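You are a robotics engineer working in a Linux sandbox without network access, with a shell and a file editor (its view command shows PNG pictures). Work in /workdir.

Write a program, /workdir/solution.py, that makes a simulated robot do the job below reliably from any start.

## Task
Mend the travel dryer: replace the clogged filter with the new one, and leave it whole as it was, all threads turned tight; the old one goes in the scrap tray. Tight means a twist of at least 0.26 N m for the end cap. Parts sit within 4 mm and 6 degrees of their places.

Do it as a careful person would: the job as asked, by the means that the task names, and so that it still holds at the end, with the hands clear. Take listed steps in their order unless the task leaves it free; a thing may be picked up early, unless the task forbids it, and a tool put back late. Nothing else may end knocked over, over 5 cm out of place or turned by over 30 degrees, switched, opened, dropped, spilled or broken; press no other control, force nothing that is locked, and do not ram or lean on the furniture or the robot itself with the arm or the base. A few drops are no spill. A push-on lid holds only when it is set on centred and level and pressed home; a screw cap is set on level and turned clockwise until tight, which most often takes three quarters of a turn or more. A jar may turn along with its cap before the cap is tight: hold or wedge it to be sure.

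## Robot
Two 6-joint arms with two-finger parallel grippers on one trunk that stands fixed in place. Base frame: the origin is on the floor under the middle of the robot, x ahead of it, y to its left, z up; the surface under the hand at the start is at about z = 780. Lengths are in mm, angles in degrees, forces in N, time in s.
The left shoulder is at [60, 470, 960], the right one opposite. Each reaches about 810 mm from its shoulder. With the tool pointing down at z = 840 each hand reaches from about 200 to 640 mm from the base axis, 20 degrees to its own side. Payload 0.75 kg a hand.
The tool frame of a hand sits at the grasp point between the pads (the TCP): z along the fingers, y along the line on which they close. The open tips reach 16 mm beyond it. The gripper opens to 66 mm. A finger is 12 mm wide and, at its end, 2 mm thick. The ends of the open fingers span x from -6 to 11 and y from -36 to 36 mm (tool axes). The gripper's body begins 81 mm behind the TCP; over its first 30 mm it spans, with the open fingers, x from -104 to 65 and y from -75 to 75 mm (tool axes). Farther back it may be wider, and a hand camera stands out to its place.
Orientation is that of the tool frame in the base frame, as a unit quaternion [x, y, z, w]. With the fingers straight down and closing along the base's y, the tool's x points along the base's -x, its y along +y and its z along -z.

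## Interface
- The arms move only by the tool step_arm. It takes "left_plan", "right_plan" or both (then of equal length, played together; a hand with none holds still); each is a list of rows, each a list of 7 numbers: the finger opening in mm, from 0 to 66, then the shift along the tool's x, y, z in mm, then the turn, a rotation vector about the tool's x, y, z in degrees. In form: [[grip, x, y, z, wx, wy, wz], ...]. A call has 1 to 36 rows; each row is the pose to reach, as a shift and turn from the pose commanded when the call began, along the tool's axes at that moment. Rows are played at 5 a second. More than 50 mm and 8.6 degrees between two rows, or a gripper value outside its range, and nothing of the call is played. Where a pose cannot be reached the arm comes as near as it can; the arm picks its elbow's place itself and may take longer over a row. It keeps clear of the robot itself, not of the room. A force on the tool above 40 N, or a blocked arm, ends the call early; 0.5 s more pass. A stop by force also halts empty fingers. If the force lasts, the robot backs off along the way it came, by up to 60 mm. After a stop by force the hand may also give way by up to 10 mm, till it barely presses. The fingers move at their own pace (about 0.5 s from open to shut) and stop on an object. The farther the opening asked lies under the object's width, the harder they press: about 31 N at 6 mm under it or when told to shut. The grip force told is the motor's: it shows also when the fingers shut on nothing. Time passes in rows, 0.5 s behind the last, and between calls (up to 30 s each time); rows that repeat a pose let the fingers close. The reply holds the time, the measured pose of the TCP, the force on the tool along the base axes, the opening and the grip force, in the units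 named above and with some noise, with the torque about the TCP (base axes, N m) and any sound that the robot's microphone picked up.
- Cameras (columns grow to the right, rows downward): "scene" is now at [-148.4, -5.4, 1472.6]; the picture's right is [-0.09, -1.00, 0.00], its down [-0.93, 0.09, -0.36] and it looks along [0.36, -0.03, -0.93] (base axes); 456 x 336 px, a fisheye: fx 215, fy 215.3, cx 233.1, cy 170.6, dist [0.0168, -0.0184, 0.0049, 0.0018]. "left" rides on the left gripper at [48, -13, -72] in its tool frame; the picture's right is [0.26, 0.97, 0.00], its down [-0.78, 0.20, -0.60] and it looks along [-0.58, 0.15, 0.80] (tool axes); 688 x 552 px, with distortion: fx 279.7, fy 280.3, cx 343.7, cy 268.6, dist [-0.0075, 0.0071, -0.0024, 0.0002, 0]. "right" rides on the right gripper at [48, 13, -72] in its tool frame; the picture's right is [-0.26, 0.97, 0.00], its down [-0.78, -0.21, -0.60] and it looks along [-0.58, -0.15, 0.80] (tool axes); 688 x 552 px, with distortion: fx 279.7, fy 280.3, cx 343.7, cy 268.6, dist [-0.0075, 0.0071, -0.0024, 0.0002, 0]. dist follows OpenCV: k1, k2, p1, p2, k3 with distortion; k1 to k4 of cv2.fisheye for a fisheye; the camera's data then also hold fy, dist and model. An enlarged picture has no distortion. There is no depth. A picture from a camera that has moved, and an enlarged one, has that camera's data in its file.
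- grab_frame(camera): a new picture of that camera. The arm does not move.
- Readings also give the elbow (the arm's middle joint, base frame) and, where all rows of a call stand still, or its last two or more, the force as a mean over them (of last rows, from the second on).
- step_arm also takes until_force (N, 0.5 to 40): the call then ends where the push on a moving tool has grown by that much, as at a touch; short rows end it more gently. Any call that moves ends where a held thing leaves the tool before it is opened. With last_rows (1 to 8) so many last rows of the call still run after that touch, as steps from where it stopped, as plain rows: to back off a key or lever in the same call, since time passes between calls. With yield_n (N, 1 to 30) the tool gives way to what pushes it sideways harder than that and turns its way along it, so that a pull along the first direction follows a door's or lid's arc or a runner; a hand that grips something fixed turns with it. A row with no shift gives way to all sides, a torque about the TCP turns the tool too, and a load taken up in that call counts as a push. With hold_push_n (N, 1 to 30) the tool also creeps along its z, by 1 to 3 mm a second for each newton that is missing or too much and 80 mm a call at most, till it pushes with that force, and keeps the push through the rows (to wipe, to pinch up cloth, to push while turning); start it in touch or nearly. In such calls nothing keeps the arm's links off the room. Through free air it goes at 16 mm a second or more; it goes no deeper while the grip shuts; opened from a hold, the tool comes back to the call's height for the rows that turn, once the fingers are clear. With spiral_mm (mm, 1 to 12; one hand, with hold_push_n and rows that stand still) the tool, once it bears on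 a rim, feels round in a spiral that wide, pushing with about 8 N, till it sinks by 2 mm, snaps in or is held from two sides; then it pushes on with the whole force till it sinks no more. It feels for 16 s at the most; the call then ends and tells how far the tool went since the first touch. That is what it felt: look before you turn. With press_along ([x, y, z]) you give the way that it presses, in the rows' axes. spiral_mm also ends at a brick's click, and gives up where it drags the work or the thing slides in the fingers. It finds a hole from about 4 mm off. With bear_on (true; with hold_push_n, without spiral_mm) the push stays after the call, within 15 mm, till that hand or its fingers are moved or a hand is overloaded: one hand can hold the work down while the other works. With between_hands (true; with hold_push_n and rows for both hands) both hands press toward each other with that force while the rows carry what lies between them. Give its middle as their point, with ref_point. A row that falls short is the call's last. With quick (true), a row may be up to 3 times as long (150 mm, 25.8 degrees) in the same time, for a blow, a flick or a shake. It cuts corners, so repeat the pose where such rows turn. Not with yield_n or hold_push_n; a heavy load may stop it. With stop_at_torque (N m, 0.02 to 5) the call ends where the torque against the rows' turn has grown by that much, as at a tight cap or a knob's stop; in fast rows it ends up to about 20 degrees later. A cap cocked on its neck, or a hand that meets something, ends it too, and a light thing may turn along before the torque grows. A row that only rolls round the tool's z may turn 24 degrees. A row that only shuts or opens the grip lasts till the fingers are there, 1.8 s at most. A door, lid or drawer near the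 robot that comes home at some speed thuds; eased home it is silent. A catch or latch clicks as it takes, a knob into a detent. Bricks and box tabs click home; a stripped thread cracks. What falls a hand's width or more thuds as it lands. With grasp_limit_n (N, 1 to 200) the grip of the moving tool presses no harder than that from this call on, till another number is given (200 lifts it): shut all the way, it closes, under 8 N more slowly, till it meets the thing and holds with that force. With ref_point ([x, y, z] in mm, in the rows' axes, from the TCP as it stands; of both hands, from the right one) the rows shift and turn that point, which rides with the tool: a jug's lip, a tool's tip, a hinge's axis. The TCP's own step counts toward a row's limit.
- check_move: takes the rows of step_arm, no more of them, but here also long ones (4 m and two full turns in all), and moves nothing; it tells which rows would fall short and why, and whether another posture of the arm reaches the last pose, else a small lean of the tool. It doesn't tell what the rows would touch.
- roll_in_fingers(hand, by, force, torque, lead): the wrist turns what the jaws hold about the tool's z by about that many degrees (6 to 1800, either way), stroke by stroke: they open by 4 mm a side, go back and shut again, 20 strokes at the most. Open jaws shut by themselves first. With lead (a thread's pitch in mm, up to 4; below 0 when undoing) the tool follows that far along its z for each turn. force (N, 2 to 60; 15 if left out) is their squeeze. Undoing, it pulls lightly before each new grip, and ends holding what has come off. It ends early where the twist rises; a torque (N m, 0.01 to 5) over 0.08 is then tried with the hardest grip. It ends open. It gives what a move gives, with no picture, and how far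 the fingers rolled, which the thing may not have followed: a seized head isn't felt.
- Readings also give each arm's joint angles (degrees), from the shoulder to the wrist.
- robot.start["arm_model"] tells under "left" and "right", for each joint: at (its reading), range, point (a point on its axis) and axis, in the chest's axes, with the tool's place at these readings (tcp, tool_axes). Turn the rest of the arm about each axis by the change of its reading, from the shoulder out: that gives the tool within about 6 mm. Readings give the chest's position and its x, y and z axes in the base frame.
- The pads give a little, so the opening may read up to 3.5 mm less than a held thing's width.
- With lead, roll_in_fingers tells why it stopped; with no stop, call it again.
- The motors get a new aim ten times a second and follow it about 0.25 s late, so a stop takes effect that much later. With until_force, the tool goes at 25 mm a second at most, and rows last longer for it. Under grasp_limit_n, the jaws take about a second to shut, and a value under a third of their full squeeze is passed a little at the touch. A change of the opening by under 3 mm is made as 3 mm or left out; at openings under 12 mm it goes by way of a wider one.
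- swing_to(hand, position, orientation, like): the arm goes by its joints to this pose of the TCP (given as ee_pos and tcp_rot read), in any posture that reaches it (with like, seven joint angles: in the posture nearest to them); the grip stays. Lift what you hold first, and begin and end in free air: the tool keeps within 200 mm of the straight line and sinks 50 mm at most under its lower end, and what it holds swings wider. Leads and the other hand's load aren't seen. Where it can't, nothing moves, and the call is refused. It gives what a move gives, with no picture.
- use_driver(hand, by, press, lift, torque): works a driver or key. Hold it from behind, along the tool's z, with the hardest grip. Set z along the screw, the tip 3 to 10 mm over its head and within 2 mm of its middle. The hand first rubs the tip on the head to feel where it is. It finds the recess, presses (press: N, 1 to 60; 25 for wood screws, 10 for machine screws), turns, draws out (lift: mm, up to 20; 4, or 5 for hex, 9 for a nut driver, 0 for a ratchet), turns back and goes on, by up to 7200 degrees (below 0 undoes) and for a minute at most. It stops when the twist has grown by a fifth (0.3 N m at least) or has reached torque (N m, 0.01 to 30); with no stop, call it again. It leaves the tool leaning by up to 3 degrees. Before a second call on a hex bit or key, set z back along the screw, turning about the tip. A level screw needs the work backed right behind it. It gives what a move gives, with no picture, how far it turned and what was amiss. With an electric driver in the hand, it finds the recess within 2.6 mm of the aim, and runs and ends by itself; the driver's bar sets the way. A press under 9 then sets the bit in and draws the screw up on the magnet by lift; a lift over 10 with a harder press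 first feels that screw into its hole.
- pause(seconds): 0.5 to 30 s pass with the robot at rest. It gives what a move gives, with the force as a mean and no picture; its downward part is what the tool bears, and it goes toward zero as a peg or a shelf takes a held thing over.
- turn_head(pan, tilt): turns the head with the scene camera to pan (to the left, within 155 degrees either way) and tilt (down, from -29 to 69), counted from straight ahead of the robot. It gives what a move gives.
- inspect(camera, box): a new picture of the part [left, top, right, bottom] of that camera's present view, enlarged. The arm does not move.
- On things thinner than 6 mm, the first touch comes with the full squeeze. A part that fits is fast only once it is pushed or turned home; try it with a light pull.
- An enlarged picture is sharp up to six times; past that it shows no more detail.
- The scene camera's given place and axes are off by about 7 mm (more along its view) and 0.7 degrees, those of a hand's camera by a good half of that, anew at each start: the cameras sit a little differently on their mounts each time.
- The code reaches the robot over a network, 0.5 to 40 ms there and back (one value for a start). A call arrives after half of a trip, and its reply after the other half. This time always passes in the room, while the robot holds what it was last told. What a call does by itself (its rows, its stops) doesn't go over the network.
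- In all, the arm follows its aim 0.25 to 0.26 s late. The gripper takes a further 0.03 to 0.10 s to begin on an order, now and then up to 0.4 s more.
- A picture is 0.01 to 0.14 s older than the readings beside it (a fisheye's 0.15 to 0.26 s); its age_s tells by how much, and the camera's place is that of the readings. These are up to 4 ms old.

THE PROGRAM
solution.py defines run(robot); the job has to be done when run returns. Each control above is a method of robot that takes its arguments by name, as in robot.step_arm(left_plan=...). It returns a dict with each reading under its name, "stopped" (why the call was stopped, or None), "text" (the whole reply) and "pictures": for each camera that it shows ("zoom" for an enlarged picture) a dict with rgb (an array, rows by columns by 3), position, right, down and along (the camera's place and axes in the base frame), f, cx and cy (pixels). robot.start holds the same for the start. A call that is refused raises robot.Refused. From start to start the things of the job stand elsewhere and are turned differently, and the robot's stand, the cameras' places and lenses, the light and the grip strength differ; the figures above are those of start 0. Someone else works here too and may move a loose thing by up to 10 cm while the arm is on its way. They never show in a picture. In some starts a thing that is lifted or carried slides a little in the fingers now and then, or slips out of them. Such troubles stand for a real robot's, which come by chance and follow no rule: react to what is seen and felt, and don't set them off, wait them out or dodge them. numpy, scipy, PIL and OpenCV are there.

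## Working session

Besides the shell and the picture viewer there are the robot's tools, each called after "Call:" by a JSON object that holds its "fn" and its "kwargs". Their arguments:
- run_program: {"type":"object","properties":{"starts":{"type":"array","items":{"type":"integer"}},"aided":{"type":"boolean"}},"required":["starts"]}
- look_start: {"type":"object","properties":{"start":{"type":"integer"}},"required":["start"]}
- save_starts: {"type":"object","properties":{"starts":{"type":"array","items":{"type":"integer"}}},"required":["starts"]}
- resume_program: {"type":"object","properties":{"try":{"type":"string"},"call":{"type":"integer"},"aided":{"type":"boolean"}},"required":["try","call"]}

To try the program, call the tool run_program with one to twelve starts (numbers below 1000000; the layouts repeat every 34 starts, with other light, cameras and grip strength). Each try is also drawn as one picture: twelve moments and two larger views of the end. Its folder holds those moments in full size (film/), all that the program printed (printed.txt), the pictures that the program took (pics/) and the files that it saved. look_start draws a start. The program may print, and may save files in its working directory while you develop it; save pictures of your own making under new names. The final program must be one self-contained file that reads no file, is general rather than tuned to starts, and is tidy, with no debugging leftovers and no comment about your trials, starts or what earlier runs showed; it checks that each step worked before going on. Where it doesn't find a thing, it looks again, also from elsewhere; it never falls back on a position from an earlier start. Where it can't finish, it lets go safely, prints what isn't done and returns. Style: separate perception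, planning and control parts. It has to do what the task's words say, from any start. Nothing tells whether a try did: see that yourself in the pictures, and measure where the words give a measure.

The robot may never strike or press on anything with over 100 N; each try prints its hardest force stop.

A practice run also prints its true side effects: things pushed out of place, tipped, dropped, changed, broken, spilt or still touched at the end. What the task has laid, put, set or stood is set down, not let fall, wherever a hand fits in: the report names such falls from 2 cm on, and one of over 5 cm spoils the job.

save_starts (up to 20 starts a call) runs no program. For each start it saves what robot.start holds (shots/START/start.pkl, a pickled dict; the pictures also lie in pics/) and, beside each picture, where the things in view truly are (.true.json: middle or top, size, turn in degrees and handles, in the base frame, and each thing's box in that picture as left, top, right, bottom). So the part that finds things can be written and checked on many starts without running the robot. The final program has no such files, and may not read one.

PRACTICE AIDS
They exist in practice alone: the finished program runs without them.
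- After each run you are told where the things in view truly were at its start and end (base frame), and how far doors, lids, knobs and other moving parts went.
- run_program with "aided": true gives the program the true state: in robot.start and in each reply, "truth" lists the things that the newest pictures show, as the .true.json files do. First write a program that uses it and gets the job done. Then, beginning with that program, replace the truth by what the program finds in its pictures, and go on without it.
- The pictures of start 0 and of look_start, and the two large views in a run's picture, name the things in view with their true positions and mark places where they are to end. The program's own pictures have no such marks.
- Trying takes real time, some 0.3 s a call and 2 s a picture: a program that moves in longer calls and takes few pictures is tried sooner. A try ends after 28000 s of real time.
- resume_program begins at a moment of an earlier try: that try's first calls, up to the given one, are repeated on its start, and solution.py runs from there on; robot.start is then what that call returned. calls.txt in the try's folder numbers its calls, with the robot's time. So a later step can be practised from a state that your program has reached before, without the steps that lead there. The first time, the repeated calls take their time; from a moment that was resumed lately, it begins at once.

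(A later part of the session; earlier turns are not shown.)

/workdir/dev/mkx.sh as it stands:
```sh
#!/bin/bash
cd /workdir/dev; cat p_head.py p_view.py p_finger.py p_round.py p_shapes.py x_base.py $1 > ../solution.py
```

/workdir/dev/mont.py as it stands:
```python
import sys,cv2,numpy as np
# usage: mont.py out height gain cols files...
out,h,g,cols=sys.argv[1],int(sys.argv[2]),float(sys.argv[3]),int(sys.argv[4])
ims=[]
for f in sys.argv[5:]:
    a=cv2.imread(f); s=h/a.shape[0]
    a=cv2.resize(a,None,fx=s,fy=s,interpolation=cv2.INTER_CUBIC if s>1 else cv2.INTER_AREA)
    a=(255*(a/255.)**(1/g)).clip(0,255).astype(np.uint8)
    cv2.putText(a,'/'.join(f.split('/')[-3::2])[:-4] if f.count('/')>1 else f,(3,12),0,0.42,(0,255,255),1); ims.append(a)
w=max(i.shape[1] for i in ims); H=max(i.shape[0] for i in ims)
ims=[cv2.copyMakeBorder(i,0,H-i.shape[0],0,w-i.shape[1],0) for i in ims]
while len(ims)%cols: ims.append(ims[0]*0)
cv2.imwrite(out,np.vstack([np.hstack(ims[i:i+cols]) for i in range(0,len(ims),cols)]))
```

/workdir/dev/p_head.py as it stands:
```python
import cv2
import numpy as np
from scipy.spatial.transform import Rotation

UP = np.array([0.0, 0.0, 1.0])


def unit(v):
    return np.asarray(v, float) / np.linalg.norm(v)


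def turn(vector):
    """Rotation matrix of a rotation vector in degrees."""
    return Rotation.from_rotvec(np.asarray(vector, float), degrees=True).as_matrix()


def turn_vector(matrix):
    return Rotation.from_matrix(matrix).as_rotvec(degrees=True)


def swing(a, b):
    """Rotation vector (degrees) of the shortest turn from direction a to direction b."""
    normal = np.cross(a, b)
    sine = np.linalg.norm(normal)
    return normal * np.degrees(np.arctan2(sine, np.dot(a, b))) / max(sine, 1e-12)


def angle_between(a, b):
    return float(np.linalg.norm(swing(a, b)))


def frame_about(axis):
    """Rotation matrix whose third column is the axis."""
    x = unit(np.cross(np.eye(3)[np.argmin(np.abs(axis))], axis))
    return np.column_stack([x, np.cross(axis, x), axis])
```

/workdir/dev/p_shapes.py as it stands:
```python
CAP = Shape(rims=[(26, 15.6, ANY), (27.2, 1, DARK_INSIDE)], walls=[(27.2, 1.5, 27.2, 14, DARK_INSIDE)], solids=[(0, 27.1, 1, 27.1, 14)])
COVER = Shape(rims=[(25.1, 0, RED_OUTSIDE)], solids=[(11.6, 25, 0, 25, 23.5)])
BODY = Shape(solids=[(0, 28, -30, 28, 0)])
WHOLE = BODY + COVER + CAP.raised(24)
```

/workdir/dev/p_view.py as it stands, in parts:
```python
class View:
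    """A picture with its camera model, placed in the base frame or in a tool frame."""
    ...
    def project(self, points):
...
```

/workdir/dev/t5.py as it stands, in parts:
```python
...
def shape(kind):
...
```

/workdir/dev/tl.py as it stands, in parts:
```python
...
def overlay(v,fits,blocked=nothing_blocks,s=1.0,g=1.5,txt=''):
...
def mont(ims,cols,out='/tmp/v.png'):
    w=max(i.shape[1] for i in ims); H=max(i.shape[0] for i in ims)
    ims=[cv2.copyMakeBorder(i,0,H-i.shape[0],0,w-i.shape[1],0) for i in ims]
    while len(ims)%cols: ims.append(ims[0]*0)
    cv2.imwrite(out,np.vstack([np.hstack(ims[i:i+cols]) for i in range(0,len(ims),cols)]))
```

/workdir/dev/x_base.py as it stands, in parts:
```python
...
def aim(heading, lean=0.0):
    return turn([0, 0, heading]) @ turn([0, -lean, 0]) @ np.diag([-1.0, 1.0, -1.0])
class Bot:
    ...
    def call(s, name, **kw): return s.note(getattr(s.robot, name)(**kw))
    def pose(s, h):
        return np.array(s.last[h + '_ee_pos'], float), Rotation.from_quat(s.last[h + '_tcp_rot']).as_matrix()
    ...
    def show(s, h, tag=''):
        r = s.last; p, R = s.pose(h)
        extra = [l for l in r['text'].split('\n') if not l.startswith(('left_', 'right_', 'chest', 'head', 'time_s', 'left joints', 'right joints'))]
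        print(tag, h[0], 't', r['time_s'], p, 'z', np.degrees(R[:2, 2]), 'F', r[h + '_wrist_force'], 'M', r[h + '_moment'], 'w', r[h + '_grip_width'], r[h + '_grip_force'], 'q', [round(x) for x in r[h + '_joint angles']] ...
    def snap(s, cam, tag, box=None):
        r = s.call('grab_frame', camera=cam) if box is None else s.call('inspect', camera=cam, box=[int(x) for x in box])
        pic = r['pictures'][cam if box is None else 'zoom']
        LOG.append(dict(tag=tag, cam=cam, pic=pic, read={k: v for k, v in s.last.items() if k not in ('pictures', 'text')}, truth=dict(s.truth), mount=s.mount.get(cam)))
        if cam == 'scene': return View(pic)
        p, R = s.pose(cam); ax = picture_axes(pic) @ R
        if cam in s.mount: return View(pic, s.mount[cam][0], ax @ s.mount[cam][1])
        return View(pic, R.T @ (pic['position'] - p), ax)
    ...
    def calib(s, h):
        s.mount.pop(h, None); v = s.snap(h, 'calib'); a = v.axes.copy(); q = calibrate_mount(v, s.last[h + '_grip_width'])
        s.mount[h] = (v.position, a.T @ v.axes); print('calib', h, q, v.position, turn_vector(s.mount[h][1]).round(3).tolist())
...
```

```bash
cd /workdir; cat > dev/truth.py <<'E'
import json,numpy as np
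def truth(s):
    T={}
    for c in ['scene','left','right']:
        for t in json.load(open(f'/workdir/shots/{s%34}/pics/000_{c}.true.json'))['things']:
            if 'centre' in t: T[t['name']]=t
    return T
E
python3 - <<'E'
exec(open('dev/truth.py').read())
for s in range(34):
    T=truth(s);c=np.array(T['end cap']['centre'][:2]);n=np.array(T['new filter']['centre'][:2]);t=np.array(T['scrap tray']['centre'][:2]);l=T['dryer leaflet']
    def boxd(P,b):
        a=np.radians(b['yaw']);R=np.array([[np.cos(a),np.sin(a)],[-np.sin(a),np.cos(a)]]);q=np.abs(R@(P-b['centre'][:2]))-np.array(b['size'][:2])/2;return np.linalg.norm(np.maximum(q,0))
    L=np.array([60,470]);R=L*[1,-1];N=np.linalg.norm
    print(s,'cap',c.astype(int),'yaw',int(T['end cap']['yaw']),'L%d R%d'%(N(c-L),N(c-R)),'new',n.astype(int),'d%d'%N(n-c),'tray',t.astype(int),'L%d R%d'%(N(t-L),N(t-R)),'dh%d'%boxd(t,T['cordless travel dryer']),'leaf cap%d new%d tray%d'%(boxd(c,l),boxd(n,l),boxd(t,l)))
E
python3 dev/mont.py /tmp/v.png 420 1 3 runs/011_start2/film/0[247]*.png; python3 -c "
import cv2;print(cv2.imread('/tmp/v.png').shape)"
```

```text
0 cap [341 -14] yaw -71 L559 R535 new [347 134] d148 tray [ 322 -291] L804 R317 dh132 leaf cap147 new119 tray228
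(420, 2016, 3)Traceback (most recent call last):
  File "<stdin>", line 3, in <module>
KeyError: 'dryer leaflet'
```

```bash
cd /workdir; python3 - <<'E'
exec(open('dev/truth.py').read())
for s in range(34):
    T=truth(s);c=np.array(T['end cap']['centre'][:2]);n=np.array(T['new filter']['centre'][:2]);t=np.array(T['scrap tray']['centre'][:2]);l=T.get('dryer leaflet')
    def boxd(P,b):
        if b is None: return -1
        a=np.radians(b['yaw']);R=np.array([[np.cos(a),np.sin(a)],[-np.sin(a),np.cos(a)]]);q=np.abs(R@(P-b['centre'][:2]))-np.array(b['size'][:2])/2;return np.linalg.norm(np.maximum(q,0))
    L=np.array([60,470]);R=L*[1,-1];N=np.linalg.norm
    print(s,*c.astype(int),'y%d'%T['end cap']['yaw'],'L%d R%d'%(N(c-L),N(c-R)),'new',*n.astype(int),'d%d'%N(n-c),'tray',*t.astype(int),'L%d R%d'%(N(t-L),N(t-R)),'dh%d'%boxd(t,T['cordless travel dryer']),'leaf %d %d %d'%(boxd(c,l),boxd(n,l),boxd(t,l)))
E
python3 dev/mont.py /tmp/v.png 330 1 3 runs/011_start2/film/0[247]*.png
```

```text
0 341 -14 y-71 L559 R535 new 347 134 d148 tray 322 -291 L804 R317 dh132 leaf 147 119 228
1 377 23 y-52 L547 R586 new 357 182 d160 tray 365 -202 L737 R406 dh120 leaf -1 -1 -1
2 316 73 y-83 L472 R600 new 316 223 d150 tray 319 -218 L735 R361 dh140 leaf -1 -1 -1
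3 446 -44 y-77 L642 R574 new 397 121 d172 tray 351 -303 L825 R335 dh145 leaf 158 208 253
4 374 10 y-82 L556 R573 new 369 134 d124 tray 387 -311 L846 R363 dh169 leaf 209 221 179Traceback (most recent call last):
  File "<stdin>", line 3, in <module>
KeyError: 'scrap tray'
```

View /tmp/v.png

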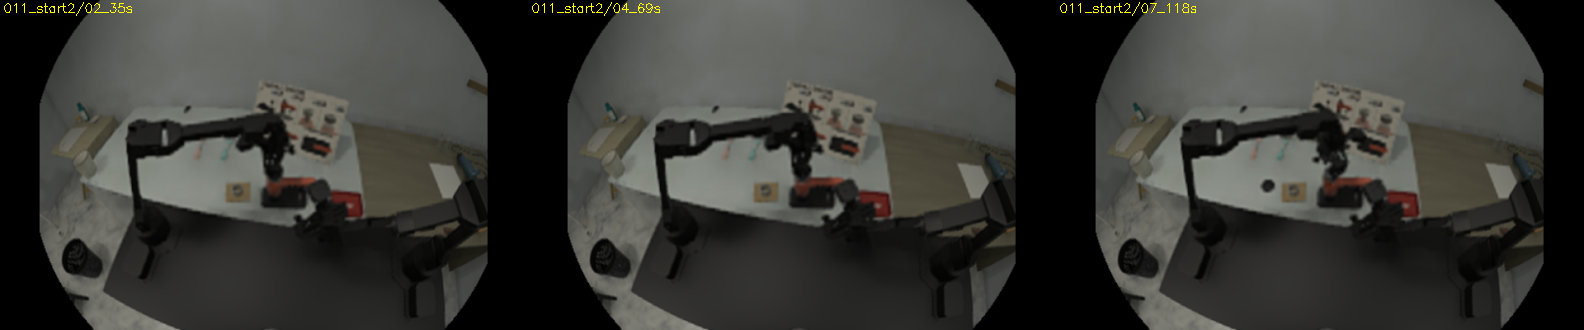

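```bash
cd /workdir; cat > dev/x6.py <<'E'
def go(b):
    plans = {}
    for h, s in (('left', 1), ('right', -1)):
        p, R = b.pose(h); P = np.array([290, s * 400, 1060.]); Q = aim(-s * 17, -10)
        d, w = R.T @ (P - p), turn_vector(R.T @ Q); n = 12
        plans[h + '_plan'] = [[66, *map(float, d * min(k, n) / n), *map(float, w * min(k, n) / n)] for k in range(1, n + 2)]
    b.call('step_arm', **plans); b.show('left'); b.show('right')
    b.calib('left'); b.calib('right')
    v = b.snap('scene', 'wide')
    for y in (-300, 20, 340):
        u = v.project(np.array([370, y, 800.])); b.snap('scene', 'tile', [*(u - 55), *(u + 55)])
E
bash dev/mkx.sh x6.py
```

```text
(no output)
```

Call:
{"fn": "run_program", "kwargs": {"starts": [0,1,2,3,4,5,6,7,8,9,10,11], "aided": true}}

```text
start 0: the program ran to its end; ended at 4 s after 7 calls; force stops 0; side effects: none; picture: runs/012_start0/film.png
truly, at the start (base frame, mm): dryer stand middle [355.0, -51.0, 838.0], turned -71.0 degrees; cordless travel dryer middle [362.0, -71.0, 872.0], turned -71.0 degrees; new filter middle [347.0, 134.0, 799.0], turned -103.0 degrees; mesh cover middle [341.0, -14.0, 932.0], turned -71.0 degrees; end cap middle [341.0, -14.0, 952.0], turned -71.0 degrees; scrap tray top [322.0, -291.0, 784.0], turned -104.0 degrees; filter board middle [347.0, 134.0, 784.0], turned -103.0 degrees; scrap tray middle [322.0, -291.0, 793.0], turned -104.0 degrees; dryer leaflet middle [605.0, -74.0, 913.0], turned -77.0 degrees
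truly, at the end (base frame, mm): dryer stand middle [355.0, -51.0, 838.0], turned -71.0 degrees; cordless travel dryer middle [362.0, -71.0, 872.0], turned -71.0 degrees; new filter middle [347.0, 134.0, 799.0], turned -103.0 degrees; mesh cover middle [341.0, -14.0, 932.0], turned -71.0 degrees; end cap middle [341.0, -14.0, 952.0], turned -71.0 degrees; scrap tray top [322.0, -291.0, 784.0], turned -104.0 degrees; scrap tray middle [322.0, -291.0, 793.0], turned -104.0 degrees; filter board middle [347.0, 134.0, 784.0], turned -103.0 degrees; hairbrush middle [563.0, 386.0, 796.0], turned 9.0 degrees; hair clump middle [635.0, 398.0, 816.0]; tail comb middle [245.0, -670.0, 759.0], turned -82.0 degrees; hairbrush middle [574.0, 240.0, 796.0], turned 1.0 degrees
 l t 3.2 [ 291.4  399.2 1058.7] z [-9.9  2. ] F [3.7, -1.0, 1.8] M [-0.04, -0.05, 0.02] w 66.0 0.1 q [16, -16, 0, 107, 1, 98, -1] 
 r t 3.2 [ 291.8 -397.6 1059.5] z [-9.7 -2.5] F [3.0, 1.2, 0.3] M [0.03, -0.08, 0.02] w 66.0 0.1 q [17, -15, 0, 107, 0, 98, 0] 
calib left 1.0 [ 48.1 -15.4 -73.5] [0.626, -0.525, 0.47]
calib right 0.9741379310344828 [ 50.5  12.9 -77.7] [-0.242, 0.113, 0.352]

start 1: the program ran to its end; ended at 3 s after 7 calls; force stops 0; side effects: none; picture: runs/012_start1/film.png
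truly, at the start (base frame, mm): dryer stand middle [402.0, -8.0, 838.0], turned -52.0 degrees; cordless travel dryer middle [414.0, -24.0, 872.0], turned -52.0 degrees; new filter middle [357.0, 182.0, 799.0], turned -52.0 degrees; mesh cover middle [377.0, 23.0, 932.0], turned -52.0 degrees; end cap middle [377.0, 23.0, 952.0], turned -52.0 degrees; scrap tray top [365.0, -202.0, 784.0], turned -79.0 degrees; filter board middle [357.0, 182.0, 784.0], turned -52.0 degrees; scrap tray middle [365.0, -202.0, 793.0], turned -79.0 degrees
truly, at the end (base frame, mm): dryer stand middle [402.0, -8.0, 838.0], turned -52.0 degrees; cordless travel dryer middle [414.0, -24.0, 872.0], turned -52.0 degrees; new filter middle [357.0, 182.0, 799.0], turned -52.0 degrees; mesh cover middle [377.0, 23.0, 932.0], turned -52.0 degrees; end cap middle [377.0, 23.0, 952.0], turned -52.0 degrees; scrap tray top [365.0, -202.0, 784.0], turned -79.0 degrees; scrap tray middle [365.0, -202.0, 793.0], turned -79.0 degrees; filter board middle [357.0, 182.0, 784.0], turned -52.0 degrees; tail comb middle [295.0, -620.0, 759.0], turned -82.0 degrees; hairbrush middle [613.0, 436.0, 796.0], turned 9.0 degrees; sideboard top drawer middle [442.0, 402.0, 640.0], slid to 0.0 (shut 0.0, open 400.0)
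truly, parts that move: sideboard top drawer slides from 0 (shut) to 400 (open) mm: 0 at the start, 0 to 0 on the way, 0 at the end
 l t 3.1 [ 291.   398.8 1059.1] z [-9.6  2.1] F [4.2, -0.6, 1.2] M [-0.04, -0.04, 0.01] w 66.0 0.0 q [17, -16, 0, 108, 1, 98, 0] 
 r t 3.1 [ 290.1 -398.3 1057.1] z [-9.7 -2. ] F [3.0, 0.9, 1.4] M [0.08, -0.09, -0.02] w 66.0 0.0 q [17, -16, 0, 108, 1, 98, 0] 
calib left 1.0 [ 48.8 -13.7 -75.8] [0.301, 0.399, -0.761]
calib right 1.0 [ 39.6   9.3 -66.6] [0.184, 0.183, -0.661]

start 2: the program ran to its end; ended at 3 s after 7 calls; force stops 0; side effects: none; picture: runs/012_start2/film.png
truly, at the start (base frame, mm): dryer stand middle [321.0, 34.0, 838.0], turned -83.0 degrees; cordless travel dryer middle [323.0, 14.0, 872.0], turned -83.0 degrees; new filter middle [316.0, 223.0, 799.0], turned -76.0 degrees; mesh cover middle [316.0, 73.0, 932.0], turned -83.0 degrees; end cap middle [316.0, 73.0, 952.0], turned -83.0 degrees; scrap tray top [319.0, -218.0, 784.0], turned -89.0 degrees; scrap tray middle [319.0, -218.0, 793.0], turned -89.0 degrees; filter board middle [316.0, 223.0, 784.0], turned -76.0 degrees
truly, at the end (base frame, mm): dryer stand middle [321.0, 34.0, 838.0], turned -83.0 degrees; cordless travel dryer middle [323.0, 14.0, 872.0], turned -83.0 degrees; new filter middle [316.0, 223.0, 799.0], turned -76.0 degrees; mesh cover middle [316.0, 73.0, 932.0], turned -83.0 degrees; end cap middle [316.0, 73.0, 952.0], turned -83.0 degrees; scrap tray top [319.0, -218.0, 784.0], turned -89.0 degrees; filter board middle [316.0, 223.0, 784.0], turned -76.0 degrees; scrap tray middle [319.0, -218.0, 793.0], turned -89.0 degrees; tail comb middle [245.0, -570.0, 759.0], turned -82.0 degrees; hairbrush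 middle [563.0, 486.0, 796.0], turned 9.0 degrees; hairbrush middle [574.0, 340.0, 796.0], turned 1.0 degrees; hair clump middle [635.0, 498.0, 816.0]; hair clump middle [646.0, 342.0, 814.0]
 l t 3.1 [ 293.2  395.7 1060.1] z [-9.6  2.5] F [2.6, -0.9, 0.9] M [-0.08, -0.13, 0.0] w 66.0 0.1 q [17, -15, 0, 107, 0, 98, 0] 
 r t 3.1 [ 291.7 -396.7 1058.9] z [-9.9 -1.9] F [2.6, 1.2, 0.6] M [0.05, -0.08, -0.01] w 66.0 0.1 q [17, -15, 0, 107, 1, 98, 0] 
calib left 0.9913793103448276 [ 53.4  -9.8 -71.8] [0.033, -0.087, 0.107]
calib right 0.9827586206896551 [ 51.1  10.7 -71.3] [-0.275, 0.108, -0.198]

start 3: the program crashed; ended at 4 s after 7 calls; force stops 0; side effects: none; picture: runs/012_start3/film.png
truly, at the start (base frame, mm): dryer stand middle [455.0, -83.0, 838.0], turned -77.0 degrees; cordless travel dryer middle [459.0, -103.0, 872.0], turned -77.0 degrees; new filter middle [397.0, 121.0, 799.0], turned -114.0 degrees; mesh cover middle [446.0, -44.0, 932.0], turned -77.0 degrees; end cap middle [446.0, -44.0, 952.0], turned -77.0 degrees; scrap tray top [351.0, -303.0, 784.0], turned -89.0 degrees; filter board middle [397.0, 121.0, 784.0], turned -114.0 degrees; scrap tray middle [351.0, -303.0, 793.0], turned -89.0 degrees; dryer leaflet middle [701.0, -109.0, 913.0], turned -90.0 degrees
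truly, at the end (base frame, mm): dryer stand middle [455.0, -83.0, 838.0], turned -77.0 degrees; cordless travel dryer middle [459.0, -103.0, 872.0], turned -77.0 degrees; new filter middle [397.0, 121.0, 799.0], turned -114.0 degrees; mesh cover middle [446.0, -44.0, 932.0], turned -77.0 degrees; end cap middle [446.0, -44.0, 952.0], turned -77.0 degrees; scrap tray top [351.0, -303.0, 784.0], turned -89.0 degrees; scrap tray middle [351.0, -303.0, 793.0], turned -89.0 degrees; filter board middle [397.0, 121.0, 784.0], turned -114.0 degrees; tail comb middle [295.0, -670.0, 759.0], turned -82.0 degrees; hairbrush middle [613.0, 386.0, 796.0], turned 9.0 degrees; sideboard top drawer middle [442.0, 353.0, 640.0], slid to 0.0 (shut 0.0, open 400.0)
truly, parts that move: sideboard top drawer slides from 0 (shut) to 400 (open) mm: 0 at the start, 0 to 0 on the way, 0 at the end
 l t 3.2 [ 292.1  399.9 1058.1] z [-9.8  1.7] F [3.3, -1.6, 0.9] M [-0.04, -0.11, 0.0] w 66.0 0.1 q [16, -16, 0, 108, 1, 98, -1] 
 r t 3.2 [ 293.7 -398.1 1058.8] z [-9.6 -2.4] F [3.5, 2.1, 1.0] M [0.05, -0.11, -0.01] w 66.0 0.0 q [17, -15, 0, 107, 0, 98, -1] 
calib left 1.0 [ 52.2 -11.1 -70.3] [0.122, -0.33, 0.131]
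calib right 0.9655172413793104 [ 49.   10.2 -64.3] [-0.163, 0.221, -0.08]
Traceback (most recent call last):
  File "solution.py", line 410, in run
    try: go(b)
         ~~^^^
  File "solution.py", line 450, in go
    u = v.project(np.array([370, y, 800.])); b.snap('scene', 'tile', [*(u - 55), *(u + 55)])
                                             ~~~~~~^^^^^^^^^^^^^^^^^^^^^^^^^^^^^^^^^^^^^^^^^
  File "solution.py", line 385, in snap
    r = s.call('grab_frame', camera=cam) if box is None else s.call('inspect', camera=cam, box=[int(x) for x in box])
                                                             ~~~~~~^^^^^^^^^^^^^^^^^^^^^^^^^^^^^^^^^^^^^^^^^^^^^^^^^^
  File "solution.py", line 364, in call
    def call(s, name, **kw): return s.note(getattr(s.robot, name)(**kw))
                                           ~~~~~~~~~~~~~~~~~~~~~~^^^^^^
Refused: 349 is not a number from 0 to 336

start 4: the program ran to its end; ended at 4 s after 7 calls; force stops 0; side effects: none; picture: runs/012_start4/film.png
truly, at the start (base frame, mm): dryer stand middle [379.0, -30.0, 838.0], turned -82.0 degrees; cordless travel dryer middle [382.0, -50.0, 872.0], turned -82.0 degrees; new filter middle [369.0, 134.0, 799.0], turned -86.0 degrees; mesh cover middle [374.0, 10.0, 932.0], turned -82.0 degrees; end cap middle [374.0, 10.0, 952.0], turned -82.0 degrees; scrap tray top [387.0, -311.0, 784.0], turned -93.0 degrees; filter board middle [369.0, 134.0, 784.0], turned -86.0 degrees; scrap tray middle [387.0, -311.0, 793.0], turned -93.0 degrees; dryer leaflet middle [674.0, -112.0, 913.0], turned -93.0 degrees
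truly, at the end (base frame, mm): dryer stand middle [379.0, -30.0, 838.0], turned -82.0 degrees; cordless travel dryer middle [382.0, -50.0, 872.0], turned -82.0 degrees; new filter middle [369.0, 134.0, 799.0], turned -86.0 degrees; mesh cover middle [374.0, 10.0, 932.0], turned -82.0 degrees; end cap middle [374.0, 10.0, 952.0], turned -82.0 degrees; scrap tray top [387.0, -311.0, 784.0], turned -93.0 degrees; scrap tray middle [387.0, -311.0, 793.0], turned -93.0 degrees; filter board middle [369.0, 134.0, 784.0], turned -86.0 degrees; tail comb middle [295.0, -670.0, 759.0], turned -82.0 degrees; hairbrush middle [613.0, 386.0, 796.0], turned 9.0 degrees; sideboard top drawer middle [442.0, 353.0, 640.0], slid to 0.0 (shut 0.0, open 400.0)
truly, parts that move: sideboard top drawer slides from 0 (shut) to 400 (open) mm: 0 at the start, 0 to 0 on the way, 0 at the end
 l t 3.2 [ 290.4  397.6 1058.1] z [-9.9  1.9] F [3.3, -1.2, 1.7] M [-0.06, -0.08, 0.02] w 65.9 0.0 q [17, -16, 0, 108, 1, 98, 0] 
 r t 3.2 [ 289.7 -398.4 1058.8] z [-9.9 -2.5] F [2.8, 1.0, 1.3] M [0.01, 0.14, -0.05] w 65.9 0.0 q [17, -16, 0, 108, 0, 98, 0] 
calib left 1.0 [ 48.2 -12.7 -73.2] [-0.273, 0.054, -0.092]
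calib right 0.9827586206896551 [ 52.8  12.1 -78.3] [-0.369, 0.175, -0.016]

start 5: the program ran to its end; ended at 3 s after 7 calls; force stops 0; side effects: none; picture: runs/012_start5/film.png
truly, at the start (base frame, mm): dryer stand middle [382.0, 134.0, 838.0], turned -77.0 degrees; cordless travel dryer middle [386.0, 114.0, 872.0], turned -77.0 degrees; new filter middle [379.0, 320.0, 799.0], turned -104.0 degrees; mesh cover middle [373.0, 173.0, 932.0], turned -77.0 degrees; end cap middle [373.0, 173.0, 952.0], turned -77.0 degrees; scrap tray top [355.0, -94.0, 784.0], turned -124.0 degrees; filter board middle [379.0, 320.0, 784.0], turned -104.0 degrees; tail comb middle [295.0, -470.0, 759.0], turned -82.0 degrees; dryer leaflet middle [651.0, 133.0, 913.0], turned -86.0 degrees; hairbrush middle [624.0, 440.0, 796.0], turned 1.0 degrees; hair clump middle [696.0, 442.0, 814.0]
truly, at the end (base frame, mm): dryer stand middle [382.0, 134.0, 838.0], turned -77.0 degrees; cordless travel dryer middle [386.0, 114.0, 872.0], turned -77.0 degrees; new filter middle [379.0, 320.0, 799.0], turned -104.0 degrees; mesh cover middle [373.0, 173.0, 932.0], turned -77.0 degrees; end cap middle [373.0, 173.0, 952.0], turned -77.0 degrees; scrap tray top [355.0, -94.0, 784.0], turned -124.0 degrees; filter board middle [379.0, 320.0, 784.0], turned -104.0 degrees; tail comb middle [295.0, -470.0, 759.0], turned -82.0 degrees; scrap tray middle [355.0, -94.0, 793.0], turned -124.0 degrees
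 l t 3.1 [ 292.6  397.4 1060.3] z [-9.4  2.8] F [2.7, -1.4, 0.8] M [-0.07, -0.08, 0.02] w 66.0 0.0 q [17, -15, 0, 107, 0, 98, 0] 
 r t 3.1 [ 289.  -401.6 1063.2] z [-9.1 -3.1] F [0.5, -0.2, 2.0] M [-0.08, 0.1, 0.01] w 66.0 0.0 q [17, -16, 0, 107, 0, 99, 0] 
calib left 0.9827586206896551 [ 46.9 -11.5 -67.8] [0.153, -0.24, -0.284]
calib right 1.0 [ 48.7   7.2 -74.6] [0.296, 0.183, -0.439]

start 6: the program ran to its end; ended at 3 s after 7 calls; force stops 0; side effects: none; picture: runs/012_start6/film.png
truly, at the start (base frame, mm): dryer stand middle [426.0, 126.0, 838.0], turned -107.0 degrees; cordless travel dryer middle [420.0, 106.0, 872.0], turned -107.0 degrees; new filter middle [450.0, 342.0, 799.0], turned -74.0 degrees; mesh cover middle [438.0, 164.0, 932.0], turned -107.0 degrees; end cap middle [438.0, 164.0, 952.0], turned -107.0 degrees; scrap tray top [398.0, -93.0, 784.0], turned -77.0 degrees; scrap tray middle [398.0, -93.0, 793.0], turned -77.0 degrees; filter board middle [450.0, 342.0, 784.0], turned -74.0 degrees
truly, at the end (base frame, mm): dryer stand middle [426.0, 126.0, 838.0], turned -107.0 degrees; cordless travel dryer middle [420.0, 106.0, 872.0], turned -107.0 degrees; new filter middle [450.0, 342.0, 799.0], turned -74.0 degrees; mesh cover middle [438.0, 164.0, 932.0], turned -107.0 degrees; end cap middle [438.0, 164.0, 952.0], turned -107.0 degrees; scrap tray top [398.0, -93.0, 784.0], turned -77.0 degrees; filter board middle [450.0, 342.0, 784.0], turned -74.0 degrees; tail comb middle [345.0, -470.0, 759.0], turned -82.0 degrees; scrap tray middle [398.0, -93.0, 793.0], turned -77.0 degrees
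 l t 3.2 [ 291.7  398.6 1059.8] z [-9.7  2.5] F [2.3, -1.5, 0.7] M [-0.07, -0.09, -0.01] w 65.9 0.0 q [17, -16, 0, 107, 0, 98, 0] 
 r t 3.2 [ 290.5 -401.1 1057.4] z [-9.8 -2.1] F [3.4, 1.0, 1.1] M [0.01, -0.1, -0.01] w 65.9 0.1 q [16, -16, 0, 108, 1, 98, -1] 
calib left 1.0 [ 40.3 -14.1 -66.1] [0.161, 0.368, 0.076]
calib right 1.0 [ 49.4  10.7 -68.4] [-0.289, 0.064, 0.269]

start 7: the program ran to its end; ended at 3 s after 7 calls; force stops 0; side effects: none; picture: runs/012_start7/film.png
truly, at the start (base frame, mm): dryer stand middle [408.0, 71.0, 838.0], turned -73.0 degrees; cordless travel dryer middle [414.0, 51.0, 872.0], turned -73.0 degrees; new filter middle [353.0, 279.0, 799.0], turned -103.0 degrees; mesh cover middle [396.0, 109.0, 932.0], turned -73.0 degrees; end cap middle [396.0, 109.0, 952.0], turned -73.0 degrees; scrap tray top [344.0, -144.0, 784.0], turned -79.0 degrees; filter board middle [353.0, 279.0, 784.0], turned -103.0 degrees; scrap tray middle [344.0, -144.0, 793.0], turned -79.0 degrees
truly, at the end (base frame, mm): dryer stand middle [408.0, 71.0, 838.0], turned -73.0 degrees; cordless travel dryer middle [414.0, 51.0, 872.0], turned -73.0 degrees; new filter middle [353.0, 279.0, 799.0], turned -103.0 degrees; mesh cover middle [396.0, 109.0, 932.0], turned -73.0 degrees; end cap middle [396.0, 109.0, 952.0], turned -73.0 degrees; scrap tray top [344.0, -144.0, 784.0], turned -79.0 degrees; filter board middle [353.0, 279.0, 784.0], turned -103.0 degrees; tail comb middle [295.0, -520.0, 759.0], turned -82.0 degrees; scrap tray middle [344.0, -144.0, 793.0], turned -79.0 degrees; hairbrush middle [624.0, 390.0, 796.0], turned 1.0 degrees
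 l t 3.1 [ 291.4  397.4 1058.1] z [-9.7  2.4] F [3.4, -1.2, 1.4] M [-0.04, -0.09, 0.0] w 65.9 0.0 q [17, -16, 0, 107, 1, 98, 0] 
 r t 3.1 [ 291.9 -398.3 1059. ] z [-9.7 -2.3] F [3.2, 1.0, 0.2] M [0.07, -0.09, -0.02] w 65.9 0.1 q [17, -16, 0, 107, 1, 98, 0] 
calib left 0.9913793103448276 [ 42.9 -10.  -69.4] [0.298, 0.176, 0.164]
calib right 0.9827586206896551 [ 49.9  15.6 -70.4] [-0.073, -0.194, -0.686]

start 8: the program ran to its end; ended at 3 s after 7 calls; force stops 0; side effects: none; picture: runs/012_start8/film.png
truly, at the start (base frame, mm): dryer stand middle [414.0, 105.0, 838.0], turned -123.0 degrees; cordless travel dryer middle [403.0, 88.0, 872.0], turned -123.0 degrees; new filter middle [348.0, 291.0, 799.0], turned -68.0 degrees; mesh cover middle [435.0, 139.0, 932.0], turned -123.0 degrees; end cap middle [435.0, 139.0, 952.0], turned -123.0 degrees; scrap tray top [322.0, -95.0, 784.0], turned -96.0 degrees; filter board middle [348.0, 291.0, 784.0], turned -68.0 degrees; tail comb middle [245.0, -520.0, 759.0], turned -82.0 degrees; hairbrush middle [574.0, 390.0, 796.0], turned 1.0 degrees; hair clump middle [646.0, 392.0, 814.0]; dryer leaflet middle [634.0, 19.0, 913.0], turned -95.0 degrees
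truly, at the end (base frame, mm): dryer stand middle [414.0, 105.0, 838.0], turned -123.0 degrees; cordless travel dryer middle [403.0, 88.0, 872.0], turned -123.0 degrees; new filter middle [348.0, 291.0, 799.0], turned -68.0 degrees; mesh cover middle [435.0, 139.0, 932.0], turned -123.0 degrees; end cap middle [435.0, 139.0, 952.0], turned -123.0 degrees; scrap tray top [322.0, -95.0, 784.0], turned -96.0 degrees; filter board middle [348.0, 291.0, 784.0], turned -68.0 degrees; tail comb middle [245.0, -520.0, 759.0], turned -82.0 degrees; hairbrush middle [574.0, 390.0, 796.0], turned 1.0 degrees; scrap tray middle [322.0, -95.0, 793.0], turned -96.0 degrees; hairbrush middle [563.0, 536.0, 796.0], turned 9.0 degrees; hair clump middle [646.0, 392.0, 814.0]; sideboard top drawer middle [392.0, 502.0, 640.0], slid to 0.0 (shut 0.0, open 400.0); hair clump middle [635.0, 548.0, 816.0]
truly, parts that move: sideboard top drawer slides from 0 (shut) to 400 (open) mm: 0 at the start, 0 to 0 on the way, 0 at the end
 l t 3.1 [ 292.7  397.7 1059.7] z [-9.6  2.5] F [2.8, -1.0, 1.6] M [-0.06, -0.09, 0.0] w 66.0 0.2 q [17, -15, 0, 107, 0, 98, 0] 
 r t 3.1 [ 290.9 -399.8 1062. ] z [-9.1 -3. ] F [1.3, 0.1, 2.5] M [-0.04, 0.07, 0.0] w 66.0 0.0 q [17, -16, 0, 107, 0, 99, 0] 
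calib left 1.0 [ 51.7 -15.4 -77.4] [-0.154, 0.144, -0.247]
calib right 1.0 [ 44.   14.  -68.4] [0.034, 0.292, 0.208]

start 9: the program ran to its end; ended at 4 s after 7 calls; force stops 0; side effects: none; picture: runs/012_start9/film.png
truly, at the start (base frame, mm): dryer stand middle [470.0, 97.0, 838.0], turned -79.0 degrees; cordless travel dryer middle [474.0, 77.0, 872.0], turned -79.0 degrees; new filter middle [457.0, 280.0, 799.0], turned -88.0 degrees; mesh cover middle [463.0, 136.0, 932.0], turned -79.0 degrees; end cap middle [463.0, 136.0, 952.0], turned -79.0 degrees; scrap tray top [450.0, -100.0, 784.0], turned -86.0 degrees; filter board middle [457.0, 280.0, 784.0], turned -88.0 degrees; scrap tray middle [450.0, -100.0, 793.0], turned -86.0 degrees
truly, at the end (base frame, mm): dryer stand middle [470.0, 97.0, 838.0], turned -79.0 degrees; cordless travel dryer middle [474.0, 77.0, 872.0], turned -79.0 degrees; new filter middle [457.0, 280.0, 799.0], turned -88.0 degrees; mesh cover middle [463.0, 136.0, 932.0], turned -79.0 degrees; end cap middle [463.0, 136.0, 952.0], turned -79.0 degrees; scrap tray top [450.0, -100.0, 784.0], turned -86.0 degrees; filter board middle [457.0, 280.0, 784.0], turned -88.0 degrees; tail comb middle [395.0, -520.0, 759.0], turned -82.0 degrees; scrap tray middle [450.0, -100.0, 793.0], turned -86.0 degrees
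 l t 3.2 [ 291.6  396.5 1058.8] z [-9.6  2.2] F [3.4, -1.3, 1.1] M [-0.06, -0.09, 0.02] w 66.0 0.0 q [17, -16, 0, 107, 1, 98, 0] 
 r t 3.2 [ 293.3 -399.  1057.9] z [-10.   -2.1] F [3.6, 1.9, 1.6] M [0.1, -0.09, 0.01] w 66.0 0.0 q [16, -15, 0, 107, 1, 98, -1] 
calib left 0.9655172413793104 [ 49.8 -13.9 -71.8] [0.125, 0.092, -0.013]
calib right 0.9568965517241379 [ 45.8   8.3 -67.7] [0.111, -0.096, 0.011]

start 10: the program ran to its end; ended at 4 s after 7 calls; force stops 0; side effects: none; picture: runs/012_start10/film.png
truly, at the start (base frame, mm): dryer stand middle [422.0, -11.0, 838.0], turned -73.0 degrees; cordless travel dryer middle [428.0, -31.0, 872.0], turned -73.0 degrees; new filter middle [407.0, 188.0, 799.0], turned -125.0 degrees; mesh cover middle [410.0, 27.0, 932.0], turned -73.0 degrees; end cap middle [410.0, 27.0, 952.0], turned -73.0 degrees; scrap tray top [394.0, -233.0, 784.0], turned -109.0 degrees; scrap tray middle [394.0, -233.0, 793.0], turned -109.0 degrees; filter board middle [407.0, 188.0, 784.0], turned -125.0 degrees
truly, at the end (base frame, mm): dryer stand middle [422.0, -11.0, 838.0], turned -73.0 degrees; cordless travel dryer middle [428.0, -31.0, 872.0], turned -73.0 degrees; new filter middle [407.0, 188.0, 799.0], turned -125.0 degrees; mesh cover middle [410.0, 27.0, 932.0], turned -73.0 degrees; end cap middle [410.0, 27.0, 952.0], turned -73.0 degrees; scrap tray top [394.0, -233.0, 784.0], turned -109.0 degrees; scrap tray middle [394.0, -233.0, 793.0], turned -109.0 degrees; filter board middle [407.0, 188.0, 784.0], turned -125.0 degrees; tail comb middle [345.0, -620.0, 759.0], turned -82.0 degrees
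 l t 3.2 [ 291.6  398.2 1058.8] z [-10.    2.4] F [4.1, -1.1, 1.3] M [0.0, 0.05, 0.05] w 66.0 0.0 q [17, -15, 0, 107, 1, 98, 0] 
 r t 3.2 [ 292.1 -398.3 1057.6] z [-9.9 -1.8] F [3.2, 1.2, 1.3] M [0.04, -0.05, -0.01] w 66.0 0.0 q [16, -15, 0, 108, 1, 98, -1] 
calib left 1.0 [ 43.4 -14.6 -64.7] [0.524, 0.084, -0.016]
calib right 0.9827586206896551 [ 45.3  10.9 -67.9] [-0.547, -0.176, 0.799]

start 11: the program ran to its end; ended at 4 s after 7 calls; force stops 0; side effects: none; picture: runs/012_start11/film.png
truly, at the start (base frame, mm): dryer stand middle [336.0, -66.0, 838.0], turned -97.0 degrees; cordless travel dryer middle [333.0, -87.0, 872.0], turned -97.0 degrees; new filter middle [306.0, 132.0, 799.0], turned -105.0 degrees; mesh cover middle [340.0, -27.0, 932.0], turned -97.0 degrees; end cap middle [340.0, -27.0, 952.0], turned -97.0 degrees; scrap tray top [320.0, -295.0, 784.0], turned -91.0 degrees; filter board middle [306.0, 132.0, 784.0], turned -105.0 degrees; scrap tray middle [320.0, -295.0, 793.0], turned -91.0 degrees; dryer leaflet middle [633.0, -95.0, 913.0], turned -73.0 degrees
truly, at the end (base frame, mm): dryer stand middle [336.0, -66.0, 838.0], turned -97.0 degrees; cordless travel dryer middle [333.0, -87.0, 872.0], turned -97.0 degrees; new filter middle [306.0, 132.0, 799.0], turned -105.0 degrees; mesh cover middle [340.0, -27.0, 932.0], turned -97.0 degrees; end cap middle [340.0, -27.0, 952.0], turned -97.0 degrees; scrap tray top [320.0, -295.0, 784.0], turned -91.0 degrees; scrap tray middle [320.0, -295.0, 793.0], turned -91.0 degrees; filter board middle [306.0, 132.0, 784.0], turned -105.0 degrees; hairbrush middle [563.0, 386.0, 796.0], turned 9.0 degrees; hair clump middle [635.0, 398.0, 816.0];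 tail comb middle [245.0, -670.0, 759.0], turned -82.0 degrees; hairbrush middle [574.0, 240.0, 796.0], turned 1.0 degrees
 l t 3.2 [ 291.3  397.4 1058.3] z [-9.7  2.1] F [3.1, -1.1, 1.3] M [-0.03, -0.03, 0.02] w 65.9 0.0 q [17, -15, 0, 107, 1, 98, 0] 
 r t 3.2 [ 290.4 -398.3 1059. ] z [-10.1  -2.4] F [3.6, 0.9, 1.4] M [0.04, 0.12, -0.02] w 65.9 0.1 q [17, -15, 0, 107, 1, 99, 0] 
calib left 1.0 [ 48.8 -14.  -74.3] [0.338, 0.403, 0.225]
calib right 0.9655172413793104 [ 50.4  16.6 -74.6] [0.327, 0.221, 0.007]
```

```bash
cd /workdir; cat > /tmp/a.py <<'E'
exec(open('dev/tl.py').read())
ims=[]
for s in (0,3,5,9):
    L=pickle.load(open(f'runs/012_start{s}/log.pkl','rb'))
    e=L[2];print(s,e['read']['head pan, tilt'],e['pic']['position'],e['pic']['along'],e['pic']['rgb'].shape,e['pic']['f'])
    ims.append(overlay(View(e['pic']),[],s=456/e['pic']['rgb'].shape[1],g=1.3))
L=pickle.load(open(f'runs/012_start0/log.pkl','rb'))
for e in L[:2:-1]: ims.append(overlay(View(e['pic']),[],g=1.3))
ims.append(overlay(View(L[0]['pic']),[],s=456/688,g=1.3))
mont(ims,4)
import collections
print([ (s,pickle.load(open(f'shots/{s}/start.pkl','rb'))['head pan, tilt']) for s in range(0,40,3)])
E
python3 /tmp/a.py
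```

```text
0 [-5.4, 68.8] [-148.4   -5.5 1472.6] [ 0.36 -0.03 -0.93] (336, 456, 3) 215.0
3 [-32.1, 34.2] [-126.3  -50.6 1520.6] [ 0.7  -0.44 -0.56] (336, 456, 3) 215.0
5 [-16.4, 30.9] [-113.   -27.7 1525.4] [ 0.82 -0.24 -0.51] (336, 456, 3) 215.0
9 [-12.6, 68.5] [-149.2  -13.  1472.8] [ 0.36 -0.08 -0.93] (336, 456, 3) 215.0
[(0, [-5.4, 68.8]), (3, [-32.1, 34.2]), (6, [20.5, 68.8]), (9, [-12.6, 68.5]), (12, [-11.3, 37.0]), (15, [-14.9, 51.1]), (18, [5.7, 68.8]), (21, [19.2, 68.8]), (24, [20.7, 68.8]), (27, [3.4, 67.4]), (30, [-12.0, 55.8]), (33, [6.3, 68.8]), (36, [19.5, 52.3]), (39, [10.2, 42.4])]
```

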